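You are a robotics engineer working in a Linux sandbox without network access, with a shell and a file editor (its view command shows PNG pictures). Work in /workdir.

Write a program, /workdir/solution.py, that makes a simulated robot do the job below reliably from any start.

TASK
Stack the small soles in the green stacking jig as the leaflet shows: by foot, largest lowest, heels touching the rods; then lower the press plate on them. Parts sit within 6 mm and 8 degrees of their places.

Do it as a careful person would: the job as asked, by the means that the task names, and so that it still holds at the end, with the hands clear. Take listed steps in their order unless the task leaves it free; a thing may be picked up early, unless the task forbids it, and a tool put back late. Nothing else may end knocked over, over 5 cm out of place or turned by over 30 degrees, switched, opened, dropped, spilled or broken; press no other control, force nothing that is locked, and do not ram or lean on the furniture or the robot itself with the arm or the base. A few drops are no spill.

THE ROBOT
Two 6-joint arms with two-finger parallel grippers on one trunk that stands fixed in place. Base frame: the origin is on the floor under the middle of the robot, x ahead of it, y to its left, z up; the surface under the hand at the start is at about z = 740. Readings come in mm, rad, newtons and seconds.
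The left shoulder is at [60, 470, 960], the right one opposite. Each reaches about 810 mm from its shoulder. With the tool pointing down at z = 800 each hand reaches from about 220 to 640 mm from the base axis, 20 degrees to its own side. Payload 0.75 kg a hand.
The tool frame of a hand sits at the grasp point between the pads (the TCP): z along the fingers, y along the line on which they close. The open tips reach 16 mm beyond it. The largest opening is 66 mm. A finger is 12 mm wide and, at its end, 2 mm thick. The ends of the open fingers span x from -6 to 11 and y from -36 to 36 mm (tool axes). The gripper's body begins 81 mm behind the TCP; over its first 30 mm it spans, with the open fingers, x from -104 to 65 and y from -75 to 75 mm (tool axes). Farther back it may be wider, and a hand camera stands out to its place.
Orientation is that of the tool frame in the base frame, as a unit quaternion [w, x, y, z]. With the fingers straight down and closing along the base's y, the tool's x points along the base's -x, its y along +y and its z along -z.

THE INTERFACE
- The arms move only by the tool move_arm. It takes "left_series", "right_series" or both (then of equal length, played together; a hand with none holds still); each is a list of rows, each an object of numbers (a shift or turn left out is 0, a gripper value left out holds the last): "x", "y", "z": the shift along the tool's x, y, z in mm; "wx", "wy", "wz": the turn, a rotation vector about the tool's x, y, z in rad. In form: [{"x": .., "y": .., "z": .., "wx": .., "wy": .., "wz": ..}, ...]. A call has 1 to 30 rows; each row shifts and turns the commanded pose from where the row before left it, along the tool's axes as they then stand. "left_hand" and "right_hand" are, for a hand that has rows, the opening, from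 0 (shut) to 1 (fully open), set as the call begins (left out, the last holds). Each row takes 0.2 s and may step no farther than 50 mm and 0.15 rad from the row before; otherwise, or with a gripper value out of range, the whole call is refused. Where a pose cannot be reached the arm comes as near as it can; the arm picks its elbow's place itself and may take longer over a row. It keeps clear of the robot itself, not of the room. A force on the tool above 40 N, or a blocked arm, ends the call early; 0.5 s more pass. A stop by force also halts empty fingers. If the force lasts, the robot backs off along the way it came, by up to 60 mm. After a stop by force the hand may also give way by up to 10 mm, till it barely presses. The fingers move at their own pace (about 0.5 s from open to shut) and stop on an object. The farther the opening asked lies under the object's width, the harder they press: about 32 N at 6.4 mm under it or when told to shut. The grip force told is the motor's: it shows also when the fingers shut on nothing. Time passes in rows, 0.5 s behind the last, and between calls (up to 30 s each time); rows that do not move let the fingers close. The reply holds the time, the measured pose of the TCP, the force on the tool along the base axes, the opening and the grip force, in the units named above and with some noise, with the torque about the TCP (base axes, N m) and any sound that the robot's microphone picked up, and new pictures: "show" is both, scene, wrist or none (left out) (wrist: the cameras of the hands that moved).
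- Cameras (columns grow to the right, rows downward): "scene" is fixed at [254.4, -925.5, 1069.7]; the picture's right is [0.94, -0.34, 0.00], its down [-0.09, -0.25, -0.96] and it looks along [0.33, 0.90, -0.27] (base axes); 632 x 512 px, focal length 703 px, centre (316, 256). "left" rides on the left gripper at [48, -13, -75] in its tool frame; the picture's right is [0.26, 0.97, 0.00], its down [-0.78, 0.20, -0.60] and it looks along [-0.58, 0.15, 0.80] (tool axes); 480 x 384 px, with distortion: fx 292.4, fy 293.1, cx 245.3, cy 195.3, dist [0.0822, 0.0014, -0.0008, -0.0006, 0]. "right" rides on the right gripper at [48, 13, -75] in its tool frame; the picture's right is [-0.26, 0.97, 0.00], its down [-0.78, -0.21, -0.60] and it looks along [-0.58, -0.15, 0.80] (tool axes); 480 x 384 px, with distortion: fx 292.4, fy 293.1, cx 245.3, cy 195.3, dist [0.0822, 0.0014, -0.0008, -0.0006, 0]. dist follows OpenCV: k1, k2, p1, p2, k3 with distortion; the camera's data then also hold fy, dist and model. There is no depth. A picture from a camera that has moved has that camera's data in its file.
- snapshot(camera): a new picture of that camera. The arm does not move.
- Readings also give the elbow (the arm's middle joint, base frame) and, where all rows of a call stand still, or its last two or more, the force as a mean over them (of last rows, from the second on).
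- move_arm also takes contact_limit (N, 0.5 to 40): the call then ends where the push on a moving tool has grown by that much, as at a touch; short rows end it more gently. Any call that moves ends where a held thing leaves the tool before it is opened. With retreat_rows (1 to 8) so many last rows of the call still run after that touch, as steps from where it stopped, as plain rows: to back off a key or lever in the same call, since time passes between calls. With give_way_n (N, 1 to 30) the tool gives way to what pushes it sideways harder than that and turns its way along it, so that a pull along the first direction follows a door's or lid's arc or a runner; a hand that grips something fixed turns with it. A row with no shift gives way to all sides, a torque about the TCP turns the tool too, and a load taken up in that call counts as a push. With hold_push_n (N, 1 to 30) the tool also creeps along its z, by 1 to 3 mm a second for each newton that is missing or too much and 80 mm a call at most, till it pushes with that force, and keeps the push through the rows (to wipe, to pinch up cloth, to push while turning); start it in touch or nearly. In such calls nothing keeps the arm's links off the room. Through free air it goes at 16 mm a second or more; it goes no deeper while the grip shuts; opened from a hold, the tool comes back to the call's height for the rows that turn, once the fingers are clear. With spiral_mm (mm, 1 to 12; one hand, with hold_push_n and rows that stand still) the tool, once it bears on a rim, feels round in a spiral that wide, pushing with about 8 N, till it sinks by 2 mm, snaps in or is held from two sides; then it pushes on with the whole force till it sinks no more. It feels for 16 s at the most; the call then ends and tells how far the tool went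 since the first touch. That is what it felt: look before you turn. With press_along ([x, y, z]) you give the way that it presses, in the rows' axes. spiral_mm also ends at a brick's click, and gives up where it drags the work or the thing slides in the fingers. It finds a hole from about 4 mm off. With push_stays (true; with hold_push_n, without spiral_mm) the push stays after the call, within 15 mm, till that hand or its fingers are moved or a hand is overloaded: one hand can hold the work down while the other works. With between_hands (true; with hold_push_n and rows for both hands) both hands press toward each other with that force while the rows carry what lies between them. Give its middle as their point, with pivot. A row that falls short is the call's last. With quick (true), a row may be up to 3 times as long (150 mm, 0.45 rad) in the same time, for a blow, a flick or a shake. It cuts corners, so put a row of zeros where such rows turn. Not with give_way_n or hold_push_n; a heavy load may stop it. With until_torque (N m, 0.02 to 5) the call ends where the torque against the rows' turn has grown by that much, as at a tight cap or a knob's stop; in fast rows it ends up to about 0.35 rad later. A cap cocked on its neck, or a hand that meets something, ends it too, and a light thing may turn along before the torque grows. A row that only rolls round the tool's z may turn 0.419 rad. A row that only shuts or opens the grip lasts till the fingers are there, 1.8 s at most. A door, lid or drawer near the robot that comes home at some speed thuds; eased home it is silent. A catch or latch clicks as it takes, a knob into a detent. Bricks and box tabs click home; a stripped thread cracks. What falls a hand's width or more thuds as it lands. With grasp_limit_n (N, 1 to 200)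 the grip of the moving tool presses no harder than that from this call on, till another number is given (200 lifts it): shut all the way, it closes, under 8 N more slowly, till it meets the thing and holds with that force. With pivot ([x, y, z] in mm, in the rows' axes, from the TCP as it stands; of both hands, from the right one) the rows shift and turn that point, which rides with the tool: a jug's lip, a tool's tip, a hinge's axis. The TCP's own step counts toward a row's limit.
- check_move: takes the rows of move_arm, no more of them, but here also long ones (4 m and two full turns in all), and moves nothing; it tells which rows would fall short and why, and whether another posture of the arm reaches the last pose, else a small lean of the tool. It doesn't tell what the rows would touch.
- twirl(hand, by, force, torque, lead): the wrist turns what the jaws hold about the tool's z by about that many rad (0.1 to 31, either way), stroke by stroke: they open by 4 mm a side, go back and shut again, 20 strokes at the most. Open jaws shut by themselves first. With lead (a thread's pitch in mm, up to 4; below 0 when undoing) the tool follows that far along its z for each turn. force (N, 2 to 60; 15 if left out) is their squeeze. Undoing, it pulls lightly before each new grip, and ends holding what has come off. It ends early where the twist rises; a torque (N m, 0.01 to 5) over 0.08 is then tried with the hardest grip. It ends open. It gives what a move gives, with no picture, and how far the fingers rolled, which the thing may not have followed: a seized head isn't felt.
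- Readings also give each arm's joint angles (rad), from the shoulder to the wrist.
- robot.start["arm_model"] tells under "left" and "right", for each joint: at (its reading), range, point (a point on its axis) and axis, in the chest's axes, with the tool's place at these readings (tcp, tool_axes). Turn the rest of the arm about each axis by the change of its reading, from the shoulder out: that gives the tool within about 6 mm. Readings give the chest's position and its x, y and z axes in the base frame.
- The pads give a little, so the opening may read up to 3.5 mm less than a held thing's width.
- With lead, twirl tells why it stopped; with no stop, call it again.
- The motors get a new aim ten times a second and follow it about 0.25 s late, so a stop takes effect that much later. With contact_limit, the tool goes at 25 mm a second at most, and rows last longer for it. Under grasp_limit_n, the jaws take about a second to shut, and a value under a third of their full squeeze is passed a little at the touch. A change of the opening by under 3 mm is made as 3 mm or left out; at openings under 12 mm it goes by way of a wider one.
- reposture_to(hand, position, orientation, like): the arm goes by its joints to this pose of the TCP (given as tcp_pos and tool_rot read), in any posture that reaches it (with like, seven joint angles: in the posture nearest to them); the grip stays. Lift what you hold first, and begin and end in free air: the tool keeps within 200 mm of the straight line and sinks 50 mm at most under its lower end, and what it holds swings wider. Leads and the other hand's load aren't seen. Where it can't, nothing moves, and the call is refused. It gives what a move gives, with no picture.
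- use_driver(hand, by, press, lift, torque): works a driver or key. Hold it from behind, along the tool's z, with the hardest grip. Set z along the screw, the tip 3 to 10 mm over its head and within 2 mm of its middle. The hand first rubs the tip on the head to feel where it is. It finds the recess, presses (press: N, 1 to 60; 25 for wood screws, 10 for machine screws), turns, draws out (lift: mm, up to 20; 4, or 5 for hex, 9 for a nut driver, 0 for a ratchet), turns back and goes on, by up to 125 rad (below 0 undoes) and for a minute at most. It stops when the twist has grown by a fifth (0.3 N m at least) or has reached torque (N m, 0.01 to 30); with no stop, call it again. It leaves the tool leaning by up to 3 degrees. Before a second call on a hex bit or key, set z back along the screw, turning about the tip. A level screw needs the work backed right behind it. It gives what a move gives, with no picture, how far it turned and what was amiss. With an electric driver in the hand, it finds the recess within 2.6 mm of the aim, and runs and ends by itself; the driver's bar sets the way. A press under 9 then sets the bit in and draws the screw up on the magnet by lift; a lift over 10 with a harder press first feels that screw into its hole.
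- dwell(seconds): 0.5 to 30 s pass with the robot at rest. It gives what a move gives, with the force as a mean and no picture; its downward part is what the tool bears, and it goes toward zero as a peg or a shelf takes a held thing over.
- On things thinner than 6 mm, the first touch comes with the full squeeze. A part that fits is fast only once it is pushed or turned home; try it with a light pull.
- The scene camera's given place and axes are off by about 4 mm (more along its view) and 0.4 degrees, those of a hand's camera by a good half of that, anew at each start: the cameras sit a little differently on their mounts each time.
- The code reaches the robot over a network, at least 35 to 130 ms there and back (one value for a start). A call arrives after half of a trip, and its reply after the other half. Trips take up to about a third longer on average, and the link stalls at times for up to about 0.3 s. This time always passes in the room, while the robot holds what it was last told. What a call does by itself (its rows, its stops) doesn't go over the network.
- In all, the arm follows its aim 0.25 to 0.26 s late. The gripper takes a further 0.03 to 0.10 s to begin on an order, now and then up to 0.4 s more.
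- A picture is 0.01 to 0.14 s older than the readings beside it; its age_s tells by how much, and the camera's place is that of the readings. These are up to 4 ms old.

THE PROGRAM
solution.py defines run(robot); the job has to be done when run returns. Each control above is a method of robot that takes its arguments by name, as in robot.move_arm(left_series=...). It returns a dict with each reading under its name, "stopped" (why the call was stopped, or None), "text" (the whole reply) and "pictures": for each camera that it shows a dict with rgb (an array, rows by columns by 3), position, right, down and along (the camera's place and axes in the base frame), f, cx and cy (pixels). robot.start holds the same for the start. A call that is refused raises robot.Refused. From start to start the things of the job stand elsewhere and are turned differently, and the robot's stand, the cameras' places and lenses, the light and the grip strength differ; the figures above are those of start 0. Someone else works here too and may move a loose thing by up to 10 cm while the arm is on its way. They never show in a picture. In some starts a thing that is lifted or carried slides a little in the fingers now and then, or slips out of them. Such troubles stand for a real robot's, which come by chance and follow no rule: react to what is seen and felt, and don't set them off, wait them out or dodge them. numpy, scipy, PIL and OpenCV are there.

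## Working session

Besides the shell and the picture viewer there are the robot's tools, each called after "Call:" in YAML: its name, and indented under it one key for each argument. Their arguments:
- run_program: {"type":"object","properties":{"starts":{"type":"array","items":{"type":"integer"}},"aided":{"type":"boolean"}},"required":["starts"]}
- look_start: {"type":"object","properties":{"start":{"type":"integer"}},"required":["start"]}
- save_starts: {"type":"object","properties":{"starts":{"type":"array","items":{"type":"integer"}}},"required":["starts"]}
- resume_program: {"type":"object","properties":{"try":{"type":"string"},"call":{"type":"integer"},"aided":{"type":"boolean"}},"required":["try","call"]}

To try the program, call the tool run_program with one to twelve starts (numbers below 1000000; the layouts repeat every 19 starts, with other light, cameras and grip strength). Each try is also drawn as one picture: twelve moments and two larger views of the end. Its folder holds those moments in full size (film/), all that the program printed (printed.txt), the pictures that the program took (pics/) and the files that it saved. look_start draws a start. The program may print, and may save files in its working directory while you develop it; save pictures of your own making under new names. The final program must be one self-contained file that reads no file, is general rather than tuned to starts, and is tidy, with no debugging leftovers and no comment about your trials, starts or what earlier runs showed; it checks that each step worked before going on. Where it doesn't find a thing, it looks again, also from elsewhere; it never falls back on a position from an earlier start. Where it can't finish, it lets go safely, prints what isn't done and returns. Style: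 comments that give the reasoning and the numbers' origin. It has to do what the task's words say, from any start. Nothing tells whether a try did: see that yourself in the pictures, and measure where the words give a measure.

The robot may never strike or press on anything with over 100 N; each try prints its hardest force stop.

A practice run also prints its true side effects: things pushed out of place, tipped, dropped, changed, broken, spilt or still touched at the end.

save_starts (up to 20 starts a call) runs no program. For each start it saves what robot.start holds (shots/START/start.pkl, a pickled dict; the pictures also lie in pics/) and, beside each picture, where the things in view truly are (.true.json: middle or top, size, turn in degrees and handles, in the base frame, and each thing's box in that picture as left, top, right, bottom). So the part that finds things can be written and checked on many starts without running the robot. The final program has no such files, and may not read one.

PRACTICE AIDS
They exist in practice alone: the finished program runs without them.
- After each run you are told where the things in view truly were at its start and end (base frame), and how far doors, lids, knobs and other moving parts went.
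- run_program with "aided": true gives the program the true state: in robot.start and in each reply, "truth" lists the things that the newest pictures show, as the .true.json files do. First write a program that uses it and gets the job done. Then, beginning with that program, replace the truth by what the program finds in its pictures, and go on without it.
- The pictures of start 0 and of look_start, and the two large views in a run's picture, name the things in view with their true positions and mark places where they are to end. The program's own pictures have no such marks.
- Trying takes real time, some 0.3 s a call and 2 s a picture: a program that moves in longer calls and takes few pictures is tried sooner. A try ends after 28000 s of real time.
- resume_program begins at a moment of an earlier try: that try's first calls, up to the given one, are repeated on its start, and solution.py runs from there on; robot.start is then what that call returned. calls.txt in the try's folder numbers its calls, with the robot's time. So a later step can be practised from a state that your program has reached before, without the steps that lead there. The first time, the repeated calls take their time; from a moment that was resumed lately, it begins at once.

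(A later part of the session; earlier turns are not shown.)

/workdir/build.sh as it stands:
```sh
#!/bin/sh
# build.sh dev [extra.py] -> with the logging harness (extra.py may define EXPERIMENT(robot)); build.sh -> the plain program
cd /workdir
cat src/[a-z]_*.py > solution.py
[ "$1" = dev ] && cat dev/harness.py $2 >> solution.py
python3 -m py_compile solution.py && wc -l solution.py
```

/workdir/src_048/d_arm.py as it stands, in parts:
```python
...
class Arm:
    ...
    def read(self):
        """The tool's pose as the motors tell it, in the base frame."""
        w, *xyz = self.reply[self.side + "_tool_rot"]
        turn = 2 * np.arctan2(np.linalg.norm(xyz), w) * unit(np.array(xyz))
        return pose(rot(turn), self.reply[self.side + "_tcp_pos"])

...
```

```bash
cd /workdir && cat src/f_job.py
```

```text
# ---------------------------------------------------------------- the job

# Places to look at, the likeliest first: the boards beside the jig, the table before it, then all round.
SURVEY = [(x, side * y) for x, y in ((0, 230), (-130, 270), (0, 380), (-170, 70), (0, 50), (-150, 430),
                                     (130, 350), (0, 520), (-150, 560), (150, 500)) for side in (1, -1)]
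# A squeezed heel is set this much deeper between the rods than its place. Since it is narrower then,
# it only bears on both rods once it has swollen; set much deeper, it would spring back and turn.
HEEL_BITE = 1.6
# What can end a step: a trouble that was foreseen, or a picture from which nothing can be computed.
MISHAPS = (Trouble, ValueError, cv2.error)


class Job:
    """What is known of the work, and the steps that bring it on."""

    def __init__(self, robot):
        self.robot = robot
        self.arms = [Arm(robot, side) for side in ("left", "right")]
        self.soles = [Sole(colour, foot) for colour in SIZES for foot in (1, -1)]
        self.plate = Plate()
        self.things = self.soles + [self.plate]
        self.jig = np.eye(4)          # all poses stay in the frame in which the jig first stood
        self.scene = [View(robot.start["pictures"]["scene"])]   # until it has been used
        self.ready = False
        self.out = list(self.arms)    # the arms that are not parked
        self.hints = []               # places where something showed that needs a closer look
        self.vacated = []             # level places from which a sole was taken
        self.carries = dict.fromkeys(self.things, 0)
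        self.load = None              # the thing in the hand,
        self.grasp = self.held = None  # how it was taken, and its pose in the tool's frame

    # -- getting about

    def obstacles(self, but=None):
        return np.concatenate([apply(self.jig, JIG_BODY), LEAFLET] + [
            apply(thing.pose, thing.body) for thing in self.things if thing.pose is not None and thing is not but])

    def park(self, arm):
        arm.move(*route(arm, arm.tool(), arm.base @ arm.rest, self.obstacles()), pace=45)
        self.out.remove(arm)

    def travel(self, arm, goal):
        """Only one arm is out at a time."""
        for other in [other for other in self.out if other is not arm]:
            self.park(other)
        self.out = [arm]
        arm.move(*route(arm, arm.tool(), goal, self.obstacles(self.load), self.load, self.held),
                 pace=25 if self.load else 40)

    def look_at(self, points, distance, arm=None, avoid=(), slant=0):
        """Looks with the arm that is out, unless the other one is much nearer."""
        if arm is None:
            arm = min(self.arms, key=lambda arm: np.linalg.norm(apply(arm.base, arm.shoulder) - points.mean(0))
                      - 150 * (arm in self.out))
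        if arm.opening() < WIDEST - 4:
            arm.grip(WIDEST)
        self.travel(arm, viewpoint(arm, points, distance, self.obstacles(), avoid, slant))
        return arm.look()

    # -- the jig and the arms' errors

    def find_jig(self):
        """Finds the jig roughly. The scene camera is mounted most truly, so its picture comes first,
        but only once; then the hands look from where they are, and from high over the table's edge."""
        def pictures():
            while self.scene:
                yield self.scene.pop()
            for arm in self.arms:
                yield arm.look()
            for arm in self.arms:
                arm.move(arm.rest)
            for arm in self.arms:
                for y, yaw in ((250, 0), (100, -45), (250, 45)):
                    arm.move(pose(rot(yaw * arm.sign * DEG * Z) @ DOWN, (330, y * arm.sign, 1050)))
                    yield arm.look()
                arm.move(arm.rest)

        self.out = list(self.arms)
        for arm in self.arms:
            arm.set_base(np.eye(4))
        for view in pictures():
            rough = spot_jig(view, JIG_HEIGHT, (450, 0), (250, 350), np.arange(0, 360, 4) * DEG)
            fit = Fit(match_lines, [view], rough, (0.05, 0.05, 0.1, 20, 20, 10), (10, 8, 6, 4, 3, 2, 2))
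            # Where a pixel is wider than the lines' 2 mm, they run together and any pose seems to fit.
            pixel = np.linalg.norm(view.pose[:3, 3] - fit.pose[:3, 3]) / view.focal[0]
            if fit.share > 0.7 and fit.count > 70 and pixel < 2.1:
                for arm in self.arms:
                    arm.set_base(inv(flat_pose(*fit.pose[:2, 3], JIG_HEIGHT, yaw_of(fit.pose))))
                return
        raise Trouble("the jig is not to be seen")

    def calibrate(self, arm):
        """Each picture of the jig's print tells where the camera truly is. Six from different
        postures bring the hand from some 15 mm and 5 degrees to under 1 mm and 0.1 degrees."""
        postures = []
        for distance in (330, 290, 250) * 4:
            if len(arm.sightings) == 6:
                return
            view = self.look_at(LINE_POINTS[::6], distance, arm, postures)
            postures.append(view.joints)
            # Where the other hand found the jig, both hands' errors add up.
            rough = spot_jig(view, 0, (0, 0), (90, 90), np.arange(-16, 17, 2) * DEG)
            fit = Fit(match_lines, [view], rough, [0.1] * 3 + [20] * 3, (10, 8, 6, 4, 3, 2, 2), pivot=view.pose)
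            if fit.share > 0.7 and fit.count > 100:
                arm.calibrate(view, inv(fit.pose) @ view.pose, fit.information)
        if len(arm.sightings) < 4:
            raise Trouble(f"the {arm.side} hand's camera does not show the jig clearly")

    def over_jig(self, thing):
        """Whether any part of the thing lies over 10 mm inside the jig's edge."""
        return thing.pose is not None and np.any(np.all(
            np.abs(apply(inv(self.jig) @ thing.pose, thing.outline)[:, :2]) < JIG_HALF - 10, axis=1))

    def follow_jig(self, view):
        """The jig stands loose. Where it has shifted, its places and what is stacked in it go along."""
        def fit_in(view, start):
            for thing in filter(self.over_jig, self.things):
                view.hide(apply(thing.pose, thing.body), 1)
            fit = Fit(match_lines, [view], start, (1e-3, 1e-3, 0.03, 5, 5, 0.5), (8, 5, 3, 2, 2))
            return fit.pose if fit.share > 0.7 and fit.count > 12 else None

        found = fit_in(view, self.jig)
        if found is None:
            view = self.look_at(apply(self.jig, LINE_POINTS[::6]), 330, slant=25)
            rough = spot_jig(view, 0, self.jig[:2, 3], (120, 120), yaw_of(self.jig) + np.arange(-30, 31, 2) * DEG)
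            found = fit_in(view, self.jig)
            found = fit_in(view, rough) if found is None else found
        if found is None:
            raise Trouble("the jig does not show clearly")
        moved = flat_pose(*found[:2, 3], 0, yaw_of(found)) @ inv(self.jig)
        self.jig = moved @ self.jig
        for thing in self.things:
            thing.goal = moved @ thing.goal
            if thing.stacked:
                thing.pose = moved @ thing.pose

    # -- finding the parts

    def note(self, view):
        """Takes in the parts that a picture shows where none was known to be."""
        def known(thing, pixel):
            if thing.pose is None:
                return False
            mark = apply(thing.pose, thing.mark)
            return np.linalg.norm(view.on_plane(pixel, mark[2])[0] - mark) < DOT_RADIUS

        for colour, pixel in spot_dots(view):
            pair = [sole for sole in self.soles if sole.colour == colour]
            if any(known(sole, pixel) for sole in pair):
                continue
            (other, _), (fit, sole) = sorted(((search(sole, view, pixel), sole) for sole in pair),
                                             key=lambda found: found[0].score)
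            if fit.share < 0.7 or not lies_plausibly(sole, fit.pose, view):
                continue
            # The feet differ by the bend of the toe, so most of the outline has to show.
            if fit.score > max(70, other.score + 20):
                sole.pose, sole.stacked = fit.pose, False
            else:
                self.hints.append(apply(fit.pose, sole.edge[::4]))
        for pixel in spot_knobs(view):
            if known(self.plate, pixel):
                continue
            fit = search(self.plate, view, pixel)
            if fit.share < 0.55 or fit.count < 30 or not lies_plausibly(self.plate, fit.pose, view):
                continue
            if fit.share > 0.85 and fit.count > 90:
                self.plate.pose, self.plate.stacked = fit.pose, False
            else:
                self.hints.append(apply(fit.pose, self.plate.edge[::3]))

    def survey(self, wanted, first=()):
        """Looks round, at the places in `first` to begin with, until all these things are found."""
        def missing():
            return [thing for thing in wanted if thing.pose is None]

        first, places = list(first), list(SURVEY)
        while missing() and places:
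            if first:
                place = first.pop(0)
            else:
                # Of the likeliest places left, one on the side of the arm that is out saves a change of arms.
                place = max(places[:5], key=lambda place: self.out[0].sign * place[1] > 0)
                places.remove(place)
            self.hints = []
            try:
                self.note(self.look_at((*place, 10) + 110 * circle(16), 330))
                for hint in self.hints[:3]:
                    if missing():
                        self.note(self.look_at(hint, 230))
            except Trouble as trouble:
                print(trouble)
        return not missing()

    def track(self, thing, view, close):
        """Corrects a thing's pose from a new picture; false if it does not show where it was."""
        fit = refit(thing, view, thing.pose, CLOSE_UP if close else SEEN_BEFORE)
        if not close:
            fit = levelled(thing, view, fit)
        if fit.share > 0.7 and fit.count > 25:
            thing.pose = fit.pose
            return True
        return False

    def seek(self, thing, last=None):
        """Finds a thing, beginning round the place from which it fell or was moved."""
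        thing.pose = None
        first = [] if last is None else [last[:2] + step for step in ((0, 0), (0, 100), (0, -100))]
        if not self.survey([thing], first):
            raise Trouble(f"the {thing.name} is not to be found")

    def inspect(self, thing):
        """Measures where a thing lies now."""
        if thing.pose is None:
            self.seek(thing)
        postures = []
        for _ in range(3):
            # From straight above, the outline of the sole below would hug that of the top one.
            slant = 25 if self.over_jig(thing) else 0
            view = self.look_at(apply(thing.pose, thing.edge[::3]), 210, avoid=postures, slant=slant)
            postures.append(view.joints)
            self.note(view)
            if self.track(thing, view, close=False):
                if thing is not self.plate and self.over_jig(thing):
                    self.follow_jig(view)
                return
            self.seek(thing, thing.pose[:3, 3])
        raise Trouble(f"the {thing.name} does not show clearly")

    # -- handling

    def pick(self, arm, thing, grasp, roll):
        """Takes a thing and lifts it. It may be moved at any time, so it is looked at twice on the way down."""
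        def target(above):
            # A rolled hand goes down till its lower finger nearly touches, so that the upper one still bites.
            return arm.leaned(shifted(rolled(thing, thing.pose, roll, rise=0.4) @ grasp.tool, above * Z))

        self.travel(arm, target(60))
        arm.grip(grasp.opening)
        # The second look is from where the tips are just above the thing.
        for heights in ((42, 33, 26), (19, 12, 6, 0)):
            if not self.track(thing, arm.look(), close=True):
                raise Trouble(f"the {thing.name} is no longer where it was")
            arm.descend(map(target, heights))
        self.load, self.grasp, self.held = thing, grasp, inv(grasp.tool)
        arm.grip(0)
        if not thing.pinch(self.held, arm.opening()):
            raise Trouble(f"the fingers did not close on the {thing.name}")
        on_board = tilt_of(thing.pose) < 3 * DEG and thing.pose[2, 3] < 0 and abs(thing.pose[1, 3]) > SHELF[1, 1]
        if on_board and thing is not self.plate:
            self.vacated.append(flat_pose(*thing.pose[:3, 3], yaw_of(thing.pose)))
        arm.move(target(45), pace=12)

    def regard(self, arm):
        """Measures how the load sits in the hand; false if the picture does not tell."""
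        view = arm.look()
        fit = find_in_hand(self.load, view, self.held, arm.opening())
        if fit.share > 0.7:
            self.held = inv(view.tool) @ fit.pose
        return fit.share > 0.7

    def rating(self, arm, spot):
        """The cost of putting the load at that spot as it is held, and the tool's pose for it."""
        grasp = Grasp(inv(self.held), self.grasp.opening, arm.opening(), 0)
        cost, roll = rate(arm, self.load, [grasp], spot, self.obstacles(self.load), holding=True)
        return cost[0], rolled(self.load, spot, roll[0]) @ grasp.tool

    def aim(self, arm, spot, look=True):
        """The tool's pose that puts the load at that spot. It may have slid, hence the look."""
        if look and not self.regard(arm):
            raise Trouble(f"the {self.load.name} does not show well in the hand")
        cost, tool = self.rating(arm, spot)
        if not np.isfinite(cost):
            raise Trouble(f"the {self.load.name} cannot be put there as it is held")
        return tool

    def let_go(self, arm, spot, way=RETREAT * Z):
        """Opens the hand and takes it away, straight up unless another way is given."""
        self.load.pose, self.load.squash, self.load = spot, 1.0, None
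        arm.grip(self.grasp.opening)
        tool = arm.tool()
        arm.move(*(arm.leaned(shifted(tool, shift)) for shift in way), pace=15)

    def lay(self, arm, spot):
        """Puts the load down on the table or a board; the soft arm takes up the 2 mm that it is sent too low."""
        self.travel(arm, arm.leaned(shifted(self.aim(arm, spot, look=False), 30 * Z)))
        self.regard(arm)
        target = self.aim(arm, spot, look=False)
        arm.move(shifted(target, 10 * Z), pace=12, leeway=CLOSE)
        arm.move(shifted(target, -2 * Z), pace=6, learn=False)
        self.let_go(arm, spot)

    def lay_anywhere(self, arm):
        """Puts the load down at a free spot nearby, to be taken anew."""
        spots = list(free_spots(self.load, self.obstacles(self.load), self.vacated))
        if not spots:
            raise Trouble(f"there is no room to put the {self.load.name} down")
        here = arm.tool()[:3, 3]
        self.lay(arm, min(spots, key=lambda found: self.rating(arm, found[0])[0] + found[1]
                          + np.linalg.norm(found[0][:3, 3] - here) / 30)[0])

    def stack(self, arm):
        """Comes in from the toe's side and down along the rods, and lets go 2 mm above the stack, so
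        as not to drag the sole below. A last look shows whether it slid or the hand missed on the way;
        if so, by over a third of the 6 mm allowed, the descent is made again."""
        spot = self.load.goal

        def at(height, ahead=-HEEL_BITE):
            return arm.leaned(shifted(target, ahead * spot[:3, 0] + height * Z))

        target = self.aim(arm, spot, look=False)
        self.travel(arm, at(28, ahead=25))
        for _ in range(3):
            target = self.aim(arm, spot)
            wanted = at(2) @ self.held
            arm.move(at(22), pace=10, leeway=CLOSE)
            arm.descend(map(at, (16, 11, 6, 2)))
            self.regard(arm)
            if arm.miss(wanted @ inv(self.held)) < 2.2:
                break
        # Freed at once, the rubber would spring off the rods and turn; 4 mm is near the fingers' least step.
        for opening in np.arange(arm.opening() + 4, self.grasp.opening - 3, 4):
            arm.grip(opening, rows=2)
        self.let_go(arm, spot, RETREAT @ spot[:3, :3].T)

    def thread(self, arm):
        """Lowers the plate over the rods. Its holes have 1 mm of play, and the rods' tips catch 2 mm more.

        The hand first goes 11 mm on past the tips. Only if the picture then shows that the plate
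        went along is it lowered all the way; else it has stayed on a tip, and is lifted for a new try.
        """
        spot = self.plate.goal
        rise = ROD_TOP - spot[2, 3]

        def at(height):
            return arm.leaned(shifted(target, (rise + height) * Z))

        target = self.aim(arm, spot, look=False)
        self.travel(arm, at(30))
        for _ in range(4):
            target = self.aim(arm, spot)
            arm.descend(map(at, (22, 16, 11, 7, 3)))
            arm.move(at(-11), pace=3, learn=False)
            self.regard(arm)
            if apply(arm.tool() @ self.held, Plate.HOLES)[:, 2].max() < ROD_TOP - 3:
                arm.move(at(-rise - 3), pace=3, learn=False)
                self.let_go(arm, spot)
                return
            arm.move(at(30), pace=8)
        raise Trouble("the plate does not go over the rods")

    def carry(self, thing, aside=False):
        """Takes a thing to its place, or one step nearer to it; with `aside`, out of the way."""
        self.carries[thing] += 1
        planned = plan(thing, self.arms, self.obstacles(thing), self.vacated, aside)
        if planned is None:
            return self.make_room(thing)
        arm, grasp, roll, spot = planned
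        # Should this come to nothing, another grasp is tried next.
        grasp.cost += 3
        self.pick(arm, thing, grasp, roll)
        if not self.regard(arm) or not np.isfinite(self.rating(arm, spot)[0]):
            self.lay_anywhere(arm)
        elif spot is not thing.goal:
            self.lay(arm, spot)
            grasp.cost -= 3
        elif thing is self.plate:
            self.thread(arm)
        else:
            self.stack(arm)

    def make_room(self, thing):
        """Where the fingers find no room beside a thing, its nearest loose neighbour is cleared away."""
        def gap(other):
            return np.linalg.norm(apply(other.pose, other.edge)[:, None] - apply(thing.pose, thing.edge), axis=2).min()

        loose = [other for other in self.todo() if other is not thing and other.pose is not None]
        for other in sorted(loose, key=gap):
            if gap(other) < 40 and plan(other, self.arms, self.obstacles(other), self.vacated, aside=True):
                return self.carry(other, aside=True)
        raise Trouble(f"no grasp serves for the {thing.name}")

    def doubt_stacks(self):
        """The top sole of each stack may have been struck, and is checked again."""
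        for stack in (self.soles[0::2], self.soles[1::2]):
            if not any(self.over_jig(sole) for sole in stack if not sole.stacked and sole is not self.load):
                for sole in [sole for sole in stack if sole.stacked][-1:]:
                    sole.stacked = False

    def recover(self):
        """After a trouble: lifts the hand clear, and puts the load down or finds where it fell."""
        arm, thing = self.out[0], self.load
        here = arm.tool()[:3, 3]
        if np.all(np.abs(here[:2] - self.jig[:2, 3]) < JIG_HALF + 70):
            self.doubt_stacks()
        if thing:
            arm.grip(0)
            if not thing.pinch(self.held, arm.opening()):
                thing.pose, thing.squash, self.load = None, 1.0, None
                arm.grip(self.grasp.opening)
        # After a stop the arm first sags; the trim learns that on the way up.
        for rise in (25, 25) if here[2] < 170 else (0,):
            arm.move(arm.leaned(shifted(arm.tool(), rise * Z)), pace=15, leeway=np.inf)
        if self.load:
            self.regard(arm)
            self.lay_anywhere(arm)
        elif thing:
            self.seek(thing, here)

    # -- the order of work

    def off_place(self, thing):
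        """How far a thing lies from its place, as a share of the 6 mm and 8 degrees allowed."""
        off = inv(thing.goal) @ thing.pose
        if abs(off[2, 3]) > 5 or tilt_of(off) > 4 * DEG:
            return np.inf
        return max(np.linalg.norm(off[:2, 3]) / 6, abs(yaw_of(off)) / (8 * DEG))

    def seated(self, thing):
        """Half of what is allowed is kept in reserve: the picture may be wrong by 1 mm, and the soles
        that follow may drag this one by 2 mm. A part that will not come nearer has to do with less."""
        return self.off_place(thing) < (0.5 if self.carries[thing] < 4 else 0.7)

    def in_the_way(self, thing):
        """The highest part that lies on this one or, astray, over the jig."""
        def covers(other):
            outline = apply(thing.pose, thing.outline)[:, :2].astype(np.float32)
            points = apply(other.pose, other.body)[:, :2].tolist()
            return other.pose[2, 3] > thing.pose[2, 3] + 4 and any(
                cv2.pointPolygonTest(outline, point, True) > 3 for point in points)

        def astray(other):
            return self.over_jig(other) and not self.seated(other) and not (
                self.over_jig(thing) and (self.seated(thing) or thing.pose[2, 3] > other.pose[2, 3]))

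        others = [other for other in self.things if other is not thing and other.pose is not None and not other.stacked]
        return max((other for other in others if covers(other) or astray(other)),
                   key=lambda other: other.pose[2, 3], default=None)

    def advance(self, thing):
        """One step toward having the thing in its place."""
        other = None if thing.pose is None else self.in_the_way(thing)
        self.inspect(other or thing)
        if other is not self.in_the_way(thing):
            return
        if other:
            self.carry(other, aside=True)
        elif self.seated(thing):
            thing.stacked = True
        elif self.over_jig(thing) and thing.goal[2, 3] > 0 and self.off_place(thing) > 1.5:
            # What threw it so far may have shifted the soles under it, which only show once it is gone.
            self.carry(thing, aside=True)
            self.doubt_stacks()
        else:
            self.carry(thing)

    def prepare(self):
        """Finds the jig, calibrates both arms on it, and finds all parts, which are obstacles too."""
        self.find_jig()
        for arm in self.arms:
            self.calibrate(arm)
        self.survey(self.things)
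        self.ready = True

    def todo(self):
        """The parts that are not in place yet, in the order in which they go in."""
        return [thing for thing in self.things if not thing.stacked]

    def work(self):
        """A clean job takes some 25 steps and two carries a part; the limits end a hopeless one."""
        troubles, shaken = 0, False
        for _ in range(200):
            if not self.todo() or troubles > 25 or max(self.carries.values()) > 14:
                return
            try:
                if shaken:
                    self.recover()
                    shaken = False
                elif not self.ready:
                    self.prepare()
                else:
                    self.advance(self.todo()[0])
            except MISHAPS as mishap:
                print(mishap)
                troubles, shaken = troubles + 1, True

    def withdraw(self):
        """Ends with empty hands, well away from the work."""
        for arm in list(self.out):
            # A load for which no free spot serves goes back where it came from, or is let go at last.
            ways = [self.lay_anywhere, lambda arm: self.lay(arm, self.load.pose), lambda arm: self.let_go(arm, None)]
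            for _ in range(5):
                try:
                    if self.load:
                        ways.pop(0)(arm)
                    self.park(arm)
                    break
                except MISHAPS as mishap:
                    print(mishap)


def run(robot):
    job = Job(robot)
    job.work()
    job.withdraw()
    if job.todo():
        print("Not done. Not in place:", ", ".join(thing.name for thing in job.todo()))
    else:
        print("The soles are stacked and the press plate lies on them.")
```

```bash
cd /workdir && ./build.sh && grep -n -i -E "truth|harness|pickle|open\(" solution.py; tail -12 solution.py; md5sum solution.py
```

```text
1576 solution.py
                except MISHAPS as mishap:
                    print(mishap)


def run(robot):
    job = Job(robot)
    job.work()
    job.withdraw()
    if job.todo():
        print("Not done. Not in place:", ", ".join(thing.name for thing in job.todo()))
    else:
        print("The soles are stacked and the press plate lies on them.")
5ef2885688f91df4defd975489e49a5c  solution.py
```

Call:
run_program:
  starts: [122,123,124,125,126,127,128,129,130,131,132,133]

```text
start 122: the program ran to its end; ended at 830 s after 497 calls; force stops 0; side effects: none; picture: runs/050_start122/film.png
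truly, at the start (base frame, mm): red-dot right sole middle [415.0, 542.0, 758.0], turned 86.0 degrees; yellow-dot left sole middle [489.0, 419.0, 758.0], turned 111.0 degrees; green-dot right sole middle [452.0, 322.0, 758.0], turned -92.0 degrees; blue-dot left sole middle [348.0, 420.0, 758.0], turned -4.0 degrees; green-dot left sole middle [462.0, -87.0, 758.0], turned -83.0 degrees; yellow-dot right sole middle [487.0, -172.0, 758.0], turned -80.0 degrees; red-dot left sole middle [483.0, -263.0, 758.0], turned -88.0 degrees; blue-dot right sole middle [280.0, 370.0, 758.0], turned 179.0 degrees; press plate middle [318.0, -187.0, 773.0], turned -85.0 degrees; press plate board middle [417.0, -178.0, 748.0], turned -85.0 degrees; stacking jig middle [440.0, 120.0, 796.0], turned -90.0 degrees; sole board middle [400.0, 410.0, 744.0], turned -90.0 degrees; stacking leaflet middle [705.0, 137.0, 873.0], turned -88.0 degrees
truly, at the end (base frame, mm): red-dot right sole middle [432.0, 67.0, 782.0], turned -90.0 degrees; yellow-dot left sole middle [415.0, 173.0, 820.0], turned -91.0 degrees; green-dot right sole middle [438.0, 66.0, 763.0], turned -90.0 degrees; blue-dot left sole middle [424.0, 174.0, 801.0], turned -90.0 degrees; green-dot left sole middle [439.0, 174.0, 763.0], turned -90.0 degrees; yellow-dot right sole middle [416.0, 68.0, 820.0], turned -89.0 degrees; red-dot left sole middle [432.0, 173.0, 782.0], turned -92.0 degrees; blue-dot right sole middle [423.0, 67.0, 801.0], turned -89.0 degrees; press plate middle [386.0, 121.0, 847.0], turned -90.0 degrees; sole board middle [400.0, 410.0, 744.0], turned -90.0 degrees; press plate board middle [417.0, -178.0, 748.0], turned -85.0 degrees; stacking jig middle [440.0, 120.0, 796.0], turned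 -90.0 degrees
the green-dot right sole is no longer where it was
The soles are stacked and the press plate lies on them.

start 123: the program ran to its end; ended at 778 s after 489 calls; force stops 0; side effects: none; picture: runs/050_start123/film.png
truly, at the start (base frame, mm): red-dot right sole middle [514.0, 454.0, 758.0], turned -83.0 degrees; yellow-dot left sole middle [532.0, 365.0, 758.0], turned -90.0 degrees; green-dot right sole middle [521.0, 276.0, 758.0], turned -88.0 degrees; blue-dot left sole middle [410.0, 367.0, 758.0], turned 0.0 degrees; green-dot left sole middle [500.0, -150.0, 758.0], turned 85.0 degrees; yellow-dot right sole middle [527.0, -234.0, 758.0], turned -86.0 degrees; red-dot left sole middle [513.0, -325.0, 758.0], turned -94.0 degrees; blue-dot right sole middle [346.0, 312.0, 758.0], turned -177.0 degrees; press plate middle [356.0, -311.0, 771.0], turned -75.0 degrees; stacking jig middle [490.0, 70.0, 796.0], turned -90.0 degrees; press plate board middle [457.0, -233.0, 748.0], turned -91.0 degrees; sole board middle [463.0, 360.0, 744.0], turned -86.0 degrees
truly, at the end (base frame, mm): red-dot right sole middle [482.0, 15.0, 782.0], turned -90.0 degrees; yellow-dot left sole middle [465.0, 122.0, 820.0], turned -92.0 degrees; green-dot right sole middle [488.0, 18.0, 763.0], turned -89.0 degrees; blue-dot left sole middle [474.0, 124.0, 801.0], turned -91.0 degrees; green-dot left sole middle [491.0, 124.0, 763.0], turned -88.0 degrees; yellow-dot right sole middle [466.0, 17.0, 820.0], turned -90.0 degrees; red-dot left sole middle [481.0, 122.0, 782.0], turned -92.0 degrees; blue-dot right sole middle [473.0, 16.0, 801.0], turned -90.0 degrees; press plate middle [435.0, 72.0, 847.0], turned -89.0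 degrees; sole board middle [463.0, 360.0, 744.0], turned -86.0 degrees; press plate board middle [457.0, -233.0, 748.0], turned -91.0 degrees
the green-dot left sole is no longer where it was
The soles are stacked and the press plate lies on them.

start 124: the program ran to its end; ended at 813 s after 519 calls; force stops 0; side effects: none; picture: runs/050_start124/film.png
truly, at the start (base frame, mm): red-dot right sole middle [559.0, 442.0, 758.0], turned -88.0 degrees; yellow-dot left sole middle [570.0, 351.0, 758.0], turned -95.0 degrees; green-dot right sole middle [551.0, 264.0, 758.0], turned -93.0 degrees; blue-dot left sole middle [448.0, 363.0, 758.0], turned -5.0 degrees; green-dot left sole middle [559.0, -137.0, 758.0], turned -86.0 degrees; yellow-dot right sole middle [580.0, -224.0, 758.0], turned -83.0 degrees; red-dot left sole middle [571.0, -315.0, 758.0], turned -91.0 degrees; blue-dot right sole middle [326.0, 293.0, 754.0], turned -179.0 degrees; press plate middle [362.0, -99.0, 766.0], turned 94.0 degrees; press plate board middle [510.0, -227.0, 748.0], turned -88.0 degrees; stacking jig middle [540.0, 70.0, 796.0], turned -90.0 degrees
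truly, at the end (base frame, mm): red-dot right sole middle [532.0, 16.0, 782.0], turned -90.0 degrees; yellow-dot left sole middle [515.0, 124.0, 820.0], turned -90.0 degrees; green-dot right sole middle [539.0, 20.0, 763.0], turned -88.0 degrees; blue-dot left sole middle [523.0, 123.0, 801.0], turned -91.0 degrees; green-dot left sole middle [539.0, 121.0, 763.0], turned -92.0 degrees; yellow-dot right sole middle [515.0, 17.0, 820.0], turned -89.0 degrees; red-dot left sole middle [531.0, 123.0, 782.0], turned -91.0 degrees; blue-dot right sole middle [523.0, 17.0, 801.0], turned -90.0 degrees; press plate middle [485.0, 69.0, 847.0], turned -90.0 degrees; sole board middle [500.0, 352.0, 744.0], turned -91.0 degrees; press plate board middle [510.0, -227.0, 748.0], turned -88.0 degrees
the red-dot left sole is no longer where it was
The soles are stacked and the press plate lies on them.

start 125: the program ran to its end; ended at 796 s after 514 calls; force stops 0; side effects: none; picture: runs/050_start125/film.png
truly, at the start (base frame, mm): red-dot right sole middle [482.0, 448.0, 758.0], turned 2.0 degrees; yellow-dot left sole middle [530.0, 310.0, 758.0], turned -91.0 degrees; green-dot right sole middle [516.0, 222.0, 758.0], turned -89.0 degrees; blue-dot left sole middle [408.0, 315.0, 758.0], turned -1.0 degrees; green-dot left sole middle [509.0, -186.0, 758.0], turned -92.0 degrees; yellow-dot right sole middle [520.0, -275.0, 758.0], turned -89.0 degrees; red-dot left sole middle [504.0, -388.0, 758.0], turned -62.0 degrees; blue-dot right sole middle [342.0, 262.0, 758.0], turned -178.0 degrees; press plate middle [316.0, -109.0, 765.0], turned -98.0 degrees; press plate board middle [450.0, -270.0, 748.0], turned -94.0 degrees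; stacking jig middle [490.0, 20.0, 796.0], turned -90.0 degrees; sole board middle [460.0, 307.0, 744.0], turned -87.0 degrees
truly, at the end (base frame, mm): red-dot right sole middle [482.0, -32.0, 782.0], turned -90.0 degrees; yellow-dot left sole middle [466.0, 74.0, 820.0], turned -90.0 degrees; green-dot right sole middle [489.0, -33.0, 763.0], turned -90.0 degrees; blue-dot left sole middle [473.0, 73.0, 801.0], turned -90.0 degrees; green-dot left sole middle [489.0, 73.0, 763.0], turned -90.0 degrees; yellow-dot right sole middle [465.0, -32.0, 820.0], turned -88.0 degrees; red-dot left sole middle [481.0, 74.0, 782.0], turned -90.0 degrees; blue-dot right sole middle [473.0, -35.0, 801.0], turned -91.0 degrees; press plate middle [435.0, 20.0, 847.0], turned -90.0 degrees; sole board middle [460.0, 307.0, 744.0], turned -87.0 degrees; press plate board middle [450.0, -270.0, 748.0], turned -94.0 degrees
The soles are stacked and the press plate lies on them.

start 126: the program ran to its end; ended at 789 s after 481 calls; force stops 0; side effects: none; picture: runs/050_start126/film.png
truly, at the start (base frame, mm): red-dot right sole middle [468.0, 508.0, 758.0], turned -84.0 degrees; yellow-dot left sole middle [485.0, 418.0, 758.0], turned -91.0 degrees; green-dot right sole middle [473.0, 330.0, 758.0], turned -89.0 degrees; blue-dot left sole middle [363.0, 421.0, 758.0], turned -1.0 degrees; green-dot left sole middle [465.0, -99.0, 758.0], turned 90.0 degrees; yellow-dot right sole middle [468.0, -200.0, 758.0], turned -90.0 degrees; red-dot left sole middle [449.0, -289.0, 758.0], turned -98.0 degrees; blue-dot right sole middle [298.0, 367.0, 758.0], turned -178.0 degrees; press plate middle [299.0, -185.0, 773.0], turned -95.0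 degrees; press plate board middle [398.0, -194.0, 748.0], turned -95.0 degrees; stacking jig middle [440.0, 120.0, 796.0], turned -90.0 degrees; sole board middle [416.0, 414.0, 744.0], turned -87.0 degrees; stacking leaflet middle [709.0, 124.0, 873.0], turned -90.0 degrees
truly, at the end (base frame, mm): red-dot right sole middle [431.0, 66.0, 782.0], turned -90.0 degrees; yellow-dot left sole middle [415.0, 174.0, 820.0], turned -90.0 degrees; green-dot right sole middle [439.0, 67.0, 763.0], turned -88.0 degrees; blue-dot left sole middle [425.0, 174.0, 801.0], turned -89.0 degrees; green-dot left sole middle [439.0, 173.0, 763.0], turned -90.0 degrees; yellow-dot right sole middle [416.0, 67.0, 820.0], turned -89.0 degrees; red-dot left sole middle [432.0, 174.0, 782.0], turned -90.0 degrees; blue-dot right sole middle [424.0, 67.0, 801.0], turned -89.0 degrees; press plate middle [386.0, 119.0, 847.0], turned -90.0 degrees; sole board middle [416.0, 414.0, 744.0], turned -87.0 degrees; press plate board middle [398.0, -194.0, 748.0], turned -95.0 degrees; stacking jig middle [440.0, 120.0, 796.0], turned -90.0 degrees
The soles are stacked and the press plate lies on them.

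start 127: the program ran to its end; ended at 821 s after 504 calls; force stops 0; side effects: none; picture: runs/050_start127/film.png
truly, at the start (base frame, mm): red-dot right sole middle [511.0, 394.0, 758.0], turned -89.0 degrees; yellow-dot left sole middle [557.0, 301.0, 758.0], turned 101.0 degrees; green-dot right sole middle [498.0, 216.0, 758.0], turned -94.0 degrees; blue-dot left sole middle [398.0, 318.0, 758.0], turned -6.0 degrees; green-dot left sole middle [520.0, -207.0, 758.0], turned -96.0 degrees; yellow-dot right sole middle [526.0, -296.0, 758.0], turned -93.0 degrees; red-dot left sole middle [502.0, -384.0, 758.0], turned -101.0 degrees; blue-dot right sole middle [328.0, 271.0, 758.0], turned 177.0 degrees; press plate middle [317.0, -357.0, 770.0], turned 104.0 degrees; press plate board middle [456.0, -287.0, 748.0], turned -98.0 degrees; stacking jig middle [490.0, 20.0, 796.0], turned -90.0 degrees; sole board middle [449.0, 306.0, 744.0], turned -92.0 degrees
truly, at the end (base frame, mm): red-dot right sole middle [482.0, -32.0, 782.0], turned -89.0 degrees; yellow-dot left sole middle [465.0, 75.0, 820.0], turned -89.0 degrees; green-dot right sole middle [488.0, -33.0, 763.0], turned -89.0 degrees; blue-dot left sole middle [474.0, 73.0, 801.0], turned -90.0 degrees; green-dot left sole middle [489.0, 74.0, 763.0], turned -91.0 degrees; yellow-dot right sole middle [464.0, -33.0, 820.0], turned -89.0 degrees; red-dot left sole middle [481.0, 74.0, 782.0], turned -90.0 degrees; blue-dot right sole middle [473.0, -33.0, 801.0], turned -89.0 degrees; press plate middle [436.0, 21.0, 847.0], turned -90.0 degrees; sole board middle [449.0, 306.0, 744.0], turned -92.0 degrees; press plate board middle [456.0, -287.0, 748.0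], turned -98.0 degrees
The soles are stacked and the press plate lies on them.

start 128: the program ran to its end; ended at 901 s after 597 calls; force stops 0; side effects: none; picture: runs/050_start128/film.png
truly, at the start (base frame, mm): red-dot right sole middle [508.0, 351.0, 758.0], turned -87.0 degrees; yellow-dot left sole middle [520.0, 260.0, 758.0], turned -94.0 degrees; green-dot right sole middle [502.0, 173.0, 758.0], turned -92.0 degrees; blue-dot left sole middle [398.0, 270.0, 758.0], turned -4.0 degrees; green-dot left sole middle [512.0, -216.0, 758.0], turned 87.0 degrees; yellow-dot right sole middle [522.0, -318.0, 758.0], turned -83.0 degrees; red-dot left sole middle [509.0, -439.0, 758.0], turned -104.0 degrees; blue-dot right sole middle [330.0, 220.0, 758.0], turned 179.0 degrees; press plate middle [351.0, -323.0, 773.0], turned -88.0 degrees; stacking jig middle [490.0, -30.0, 796.0], turned -90.0 degrees; sole board middle [450.0, 260.0, 744.0], turned -90.0 degrees; press plate board middle [452.0, -320.0, 748.0], turned -88.0 degrees; stacking leaflet middle [753.0, -3.0, 873.0], turned -89.0 degrees
truly, at the end (base frame, mm): red-dot right sole middle [482.0, -82.0, 782.0], turned -90.0 degrees; yellow-dot left sole middle [464.0, 23.0, 820.0], turned -91.0 degrees; green-dot right sole middle [489.0, -82.0, 763.0], turned -89.0 degrees; blue-dot left sole middle [475.0, 24.0, 801.0], turned -91.0 degrees; green-dot left sole middle [488.0, 22.0, 763.0], turned -92.0 degrees; yellow-dot right sole middle [464.0, -82.0, 820.0], turned -89.0 degrees; red-dot left sole middle [483.0, 23.0, 782.0], turned -90.0 degrees; blue-dot right sole middle [475.0, -82.0, 801.0], turned -89.0 degrees; press plate middle [434.0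, -29.0, 847.0], turned -90.0 degrees; press plate board middle [452.0, -320.0, 748.0], turned -88.0 degrees; sole board middle [450.0, 260.0, 744.0], turned -90.0 degrees
the green-dot left sole is no longer where it was
The soles are stacked and the press plate lies on them.

start 129: the program ran to its end; ended at 764 s after 502 calls; force stops 0; side effects: none; picture: runs/050_start129/film.png
truly, at the start (base frame, mm): red-dot right sole middle [473.0, 395.0, 758.0], turned -91.0 degrees; yellow-dot left sole middle [480.0, 304.0, 758.0], turned -98.0 degrees; green-dot right sole middle [456.0, 218.0, 758.0], turned -96.0 degrees; blue-dot left sole middle [359.0, 322.0, 758.0], turned -8.0 degrees; green-dot left sole middle [438.0, -189.0, 758.0], turned -79.0 degrees; yellow-dot right sole middle [470.0, -273.0, 758.0], turned -76.0 degrees; red-dot left sole middle [473.0, -364.0, 758.0], turned -84.0 degrees; blue-dot right sole middle [288.0, 276.0, 758.0], turned 175.0 degrees; press plate middle [302.0, -301.0, 773.0], turned -81.0 degrees; press plate board middle [401.0, -284.0, 748.0], turned -81.0 degrees; stacking jig middle [440.0, 20.0, 796.0], turned -90.0 degrees; sole board middle [410.0, 309.0, 744.0], turned -94.0 degrees; stacking leaflet middle [706.0, -18.0, 873.0], turned -86.0 degrees
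truly, at the end (base frame, mm): red-dot right sole middle [433.0, -34.0, 782.0], turned -90.0 degrees; yellow-dot left sole middle [415.0, 74.0, 820.0], turned -91.0 degrees; green-dot right sole middle [438.0, -33.0, 763.0], turned -90.0 degrees; blue-dot left sole middle [423.0, 75.0, 801.0], turned -88.0 degrees; green-dot left sole middle [438.0, 75.0, 763.0], turned -89.0 degrees; yellow-dot right sole middle [415.0, -32.0, 820.0], turned -88.0 degrees; red-dot left sole middle [431.0, 74.0, 782.0], turned -90.0 degrees; blue-dot right sole middle [423.0, -32.0, 801.0], turned -89.0 degrees; press plate middle [386.0, 21.0, 847.0], turned -90.0 degrees; sole board middle [410.0, 309.0, 744.0], turned -94.0 degrees; press plate board middle [401.0, -284.0, 748.0], turned -81.0 degrees
the green-dot right sole cannot be put there as it is held
The soles are stacked and the press plate lies on them.

start 130: the program ran to its end; ended at 897 s after 565 calls; force stops 0; side effects: none; picture: runs/050_start130/film.png
truly, at the start (base frame, mm): red-dot right sole middle [565.0, 345.0, 758.0], turned -90.0 degrees; yellow-dot left sole middle [572.0, 254.0, 758.0], turned -97.0 degrees; green-dot right sole middle [549.0, 168.0, 758.0], turned -95.0 degrees; blue-dot left sole middle [451.0, 272.0, 758.0], turned -7.0 degrees; green-dot left sole middle [557.0, -225.0, 758.0], turned -90.0 degrees; yellow-dot right sole middle [580.0, -307.0, 758.0], turned -94.0 degrees; red-dot left sole middle [555.0, -403.0, 758.0], turned -95.0 degrees; blue-dot right sole middle [380.0, 225.0, 758.0], turned 176.0 degrees; press plate middle [344.0, -339.0, 766.0], turned 86.0 degrees; press plate board middle [501.0, -311.0, 748.0], turned -92.0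 degrees; stacking jig middle [540.0, -30.0, 796.0], turned -90.0 degrees; sole board middle [502.0, 258.0, 744.0], turned -93.0 degrees
truly, at the end (base frame, mm): red-dot right sole middle [531.0, -83.0, 782.0], turned -89.0 degrees; yellow-dot left sole middle [514.0, 24.0, 820.0], turned -90.0 degrees; green-dot right sole middle [539.0, -83.0, 763.0], turned -90.0 degrees; blue-dot left sole middle [523.0, 25.0, 801.0], turned -88.0 degrees; green-dot left sole middle [542.0, 21.0, 763.0], turned -89.0 degrees; yellow-dot right sole middle [514.0, -83.0, 820.0], turned -89.0 degrees; red-dot left sole middle [532.0, 25.0, 782.0], turned -89.0 degrees; blue-dot right sole middle [523.0, -82.0, 801.0], turned -88.0 degrees; press plate middle [485.0, -29.0, 847.0], turned -90.0 degrees; press plate board middle [501.0, -311.0, 748.0], turned -92.0 degrees; sole board middle [502.0, 258.0, 744.0], turned -93.0 degrees
The soles are stacked and the press plate lies on them.

start 131: the program ran to its end; ended at 912 s after 616 calls; force stops 0; side effects: none; picture: runs/050_start131/film.png
truly, at the start (base frame, mm): red-dot right sole middle [526.0, 437.0, 758.0], turned -14.0 degrees; yellow-dot left sole middle [534.0, 295.0, 758.0], turned -100.0 degrees; green-dot right sole middle [507.0, 210.0, 758.0], turned -98.0 degrees; blue-dot left sole middle [414.0, 318.0, 758.0], turned -10.0 degrees; green-dot left sole middle [515.0, -179.0, 758.0], turned -86.0 degrees; yellow-dot right sole middle [535.0, -266.0, 758.0], turned -83.0 degrees; red-dot left sole middle [540.0, -374.0, 758.0], turned 63.0 degrees; blue-dot right sole middle [307.0, 292.0, 757.0], turned -3.0 degrees; press plate middle [365.0, -271.0, 773.0], turned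 -88.0 degrees; press plate board middle [465.0, -268.0, 748.0], turned -88.0 degrees; stacking jig middle [490.0, 20.0, 796.0], turned -90.0 degrees; sole board middle [464.0, 302.0, 744.0], turned -96.0 degrees
truly, at the end (base frame, mm): red-dot right sole middle [483.0, -32.0, 782.0], turned -88.0 degrees; yellow-dot left sole middle [464.0, 74.0, 820.0], turned -90.0 degrees; green-dot right sole middle [490.0, -33.0, 763.0], turned -89.0 degrees; blue-dot left sole middle [474.0, 74.0, 801.0], turned -90.0 degrees; green-dot left sole middle [489.0, 73.0, 763.0], turned -91.0 degrees; yellow-dot right sole middle [466.0, -32.0, 820.0], turned -89.0 degrees; red-dot left sole middle [482.0, 73.0, 782.0], turned -90.0 degrees; blue-dot right sole middle [474.0, -33.0, 801.0], turned -89.0 degrees; press plate middle [436.0, 21.0, 847.0], turned -90.0 degrees; press plate board middle [465.0, -268.0, 748.0], turned -88.0 degrees; sole board middle [464.0, 302.0, 744.0], turned -96.0 degrees
The soles are stacked and the press plate lies on them.

start 132: the program ran to its end; ended at 985 s after 586 calls; force stops 0; side effects: none; picture: runs/050_start132/film.png
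truly, at the start (base frame, mm): red-dot right sole middle [517.0, 391.0, 758.0], turned -90.0 degrees; yellow-dot left sole middle [524.0, 300.0, 758.0], turned -97.0 degrees; green-dot right sole middle [501.0, 214.0, 758.0], turned -95.0 degrees; blue-dot left sole middle [403.0, 317.0, 758.0], turned -7.0 degrees; green-dot left sole middle [502.0, -182.0, 758.0], turned -88.0 degrees; yellow-dot right sole middle [520.0, -270.0, 758.0], turned -85.0 degrees; red-dot left sole middle [523.0, -394.0, 758.0], turned 100.0 degrees; blue-dot right sole middle [332.0, 271.0, 758.0], turned 176.0 degrees; press plate middle [333.0, -364.0, 769.0], turned 63.0 degrees; press plate board middle [450.0, -270.0, 748.0], turned -90.0 degrees; stacking jig middle [490.0, 20.0, 796.0], turned -90.0 degrees; sole board middle [454.0, 304.0, 744.0], turned -93.0 degrees
truly, at the end (base frame, mm): red-dot right sole middle [481.0, -33.0, 782.0], turned -89.0 degrees; yellow-dot left sole middle [464.0, 74.0, 820.0], turned -90.0 degrees; green-dot right sole middle [488.0, -32.0, 763.0], turned -89.0 degrees; blue-dot left sole middle [473.0, 75.0, 801.0], turned -88.0 degrees; green-dot left sole middle [489.0, 73.0, 763.0], turned -91.0 degrees; yellow-dot right sole middle [465.0, -33.0, 820.0], turned -89.0 degrees; red-dot left sole middle [481.0, 73.0, 782.0], turned -91.0 degrees; blue-dot right sole middle [473.0, -32.0, 801.0], turned -88.0 degrees; press plate middle [434.0, 21.0, 847.0], turned -90.0 degrees; sole board middle [454.0, 304.0, 744.0], turned -93.0 degrees; press plate board middle [450.0, -270.0, 748.0], turned -90.0 degrees
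The soles are stacked and the press plate lies on them.

start 133: the program ran to its end; ended at 913 s after 573 calls; force stops 0; side effects: none; picture: runs/050_start133/film.png
truly, at the start (base frame, mm): red-dot right sole middle [570.0, 400.0, 758.0], turned 36.0 degrees; yellow-dot left sole middle [578.0, 261.0, 758.0], turned -91.0 degrees; green-dot right sole middle [564.0, 173.0, 758.0], turned -89.0 degrees; blue-dot left sole middle [456.0, 266.0, 758.0], turned -1.0 degrees; green-dot left sole middle [564.0, -233.0, 758.0], turned -90.0 degrees; yellow-dot right sole middle [579.0, -321.0, 758.0], turned -87.0 degrees; red-dot left sole middle [573.0, -428.0, 758.0], turned 89.0 degrees; blue-dot right sole middle [390.0, 212.0, 758.0], turned -178.0 degrees; press plate middle [409.0, -315.0, 773.0], turned -92.0 degrees; sole board middle [508.0, 258.0, 744.0], turned -87.0 degrees; press plate board middle [509.0, -318.0, 748.0], turned -92.0 degrees; stacking jig middle [540.0, -30.0, 796.0], turned -90.0 degrees
truly, at the end (base frame, mm): red-dot right sole middle [532.0, -84.0, 782.0], turned -92.0 degrees; yellow-dot left sole middle [515.0, 23.0, 820.0], turned -91.0 degrees; green-dot right sole middle [541.0, -82.0, 763.0], turned -90.0 degrees; blue-dot left sole middle [524.0, 23.0, 801.0], turned -91.0 degrees; green-dot left sole middle [538.0, 22.0, 763.0], turned -91.0 degrees; yellow-dot right sole middle [515.0, -81.0, 820.0], turned -88.0 degrees; red-dot left sole middle [531.0, 24.0, 782.0], turned -90.0 degrees; blue-dot right sole middle [523.0, -84.0, 801.0], turned -90.0 degrees; press plate middle [486.0, -29.0, 847.0], turned -90.0 degrees; press plate board middle [509.0, -318.0, 748.0], turned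 -92.0 degrees; sole board middle [508.0, 258.0, 744.0], turned -87.0 degrees
The soles are stacked and the press plate lies on them.
```

```bash
cd /workdir && ls runs/050_start130 && cat > dev/ends.py <<'EOF'
"""usage: ends.py  (reads lines 'start jigx jigy name x y z yaw ...' from the table below)"""
import numpy as np
GX = dict(green=-1.3, red=-8.8, blue=-16.6, yellow=-24.9)
GZ = dict(green=763, red=782, blue=801, yellow=820)
ORDER = [("red", -1), ("yellow", 1), ("green", -1), ("blue", 1), ("green", 1), ("yellow", -1), ("red", 1), ("blue", -1)]
def check(start, jig, rows):
    worst = (0, 0, 0)
    for (c, s), r in zip(ORDER, rows):
        e = (np.hypot(r[0] - jig[0] - GX[c], r[1] - jig[1] - 53.5 * s), abs(r[2] - GZ[c]), abs(r[3] + 90))
        worst = tuple(map(max, worst, e))
    p = rows[8]
    print(start, "soles worst xy %.1f z %.0f yaw %.0f" % worst, "| plate xy %.1f z %d yaw %d" % (np.hypot(p[0] - jig[0] + 54.8, p[1] - jig[1]), p[2] - 847, (p[3] + 90)))
EOF
cat > /tmp/e50.py <<'EOF'
exec(open('/workdir/dev/ends.py').read())
check(122,(440,120),[(432,67,782,-90),(415,173,820,-91),(438,66,763,-90),(424,174,801,-90),(439,174,763,-90),(416,68,820,-89),(432,173,782,-92),(423,67,801,-89),(386,121,847,-90)])
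check(123,(490,70),[(482,15,782,-90),(465,122,820,-92),(488,18,763,-89),(474,124,801,-91),(491,124,763,-88),(466,17,820,-90),(481,122,782,-92),(473,16,801,-90),(435,72,847,-89)])
check(124,(540,70),[(532,16,782,-90),(515,124,820,-90),(539,20,763,-88),(523,123,801,-91),(539,121,763,-92),(515,17,820,-89),(531,123,782,-91),(523,17,801,-90),(485,69,847,-90)])
check(125,(490,20),[(482,-32,782,-90),(466,74,820,-90),(489,-33,763,-90),(473,73,801,-90),(489,73,763,-90),(465,-32,820,-88),(481,74,782,-90),(473,-35,801,-91),(435,20,847,-90)])
check(126,(440,120),[(431,66,782,-90),(415,174,820,-90),(439,67,763,-88),(425,174,801,-89),(439,173,763,-90),(416,67,820,-89),(432,174,782,-90),(424,67,801,-89),(386,119,847,-90)])
check(127,(490,20),[(482,-32,782,-89),(465,75,820,-89),(488,-33,763,-89),(474,73,801,-90),(489,74,763,-91),(464,-33,820,-89),(481,74,782,-90),(473,-33,801,-89),(436,21,847,-90)])
check(128,(490,-30),[(482,-82,782,-90),(464,23,820,-91),(489,-82,763,-89),(475,24,801,-91),(488,22,763,-92),(464,-82,820,-89),(483,23,782,-90),(475,-82,801,-89),(434,-29,847,-90)])
check(129,(440,20),[(433,-34,782,-90),(415,74,820,-91),(438,-33,763,-90),(423,75,801,-88),(438,75,763,-89),(415,-32,820,-88),(431,74,782,-90),(423,-32,801,-89),(386,21,847,-90)])
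check(130,(540,-30),[(531,-83,782,-89),(514,24,820,-90),(539,-83,763,-90),(523,25,801,-88),(542,21,763,-89),(514,-83,820,-89),(532,25,782,-89),(523,-82,801,-88),(485,-29,847,-90)])
check(131,(490,20),[(483,-32,782,-88),(464,74,820,-90),(490,-33,763,-89),(474,74,801,-90),(489,73,763,-91),(466,-32,820,-89),(482,73,782,-90),(474,-33,801,-89),(436,21,847,-90)])
check(132,(490,20),[(481,-33,782,-89),(464,74,820,-90),(488,-32,763,-89),(473,75,801,-88),(489,73,763,-91),(465,-33,820,-89),(481,73,782,-91),(473,-32,801,-88),(434,21,847,-90)])
check(133,(540,-30),[(532,-84,782,-92),(515,23,820,-91),(541,-82,763,-90),(524,23,801,-91),(538,22,763,-91),(515,-81,820,-88),(531,24,782,-90),(523,-84,801,-90),(486,-29,847,-90)])
EOF
python3 /tmp/e50.py
```

```text
calls.txt
film
film.png
pics
printed.txt
solution.py
122 soles worst xy 1.7 z 0 yaw 2 | plate xy 1.3 z 0 yaw 0
123 soles worst xy 2.4 z 0 yaw 2 | plate xy 2.0 z 0 yaw 1
124 soles worst xy 3.5 z 0 yaw 2 | plate xy 1.0 z 0 yaw 0
125 soles worst xy 1.7 z 0 yaw 2 | plate xy 0.2 z 0 yaw 0
126 soles worst xy 1.7 z 0 yaw 2 | plate xy 1.3 z 0 yaw 0
127 soles worst xy 1.7 z 0 yaw 1 | plate xy 1.3 z 0 yaw 0
128 soles worst xy 2.2 z 0 yaw 2 | plate xy 1.6 z 0 yaw 0
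129 soles worst xy 1.9 z 0 yaw 2 | plate xy 1.3 z 0 yaw 0
130 soles worst xy 4.1 z 0 yaw 2 | plate xy 1.0 z 0 yaw 0
131 soles worst xy 2.3 z 0 yaw 2 | plate xy 1.3 z 0 yaw 0
132 soles worst xy 1.7 z 0 yaw 2 | plate xy 1.6 z 0 yaw 0
133 soles worst xy 2.7 z 0 yaw 2 | plate xy 1.3 z 0 yaw 0
```

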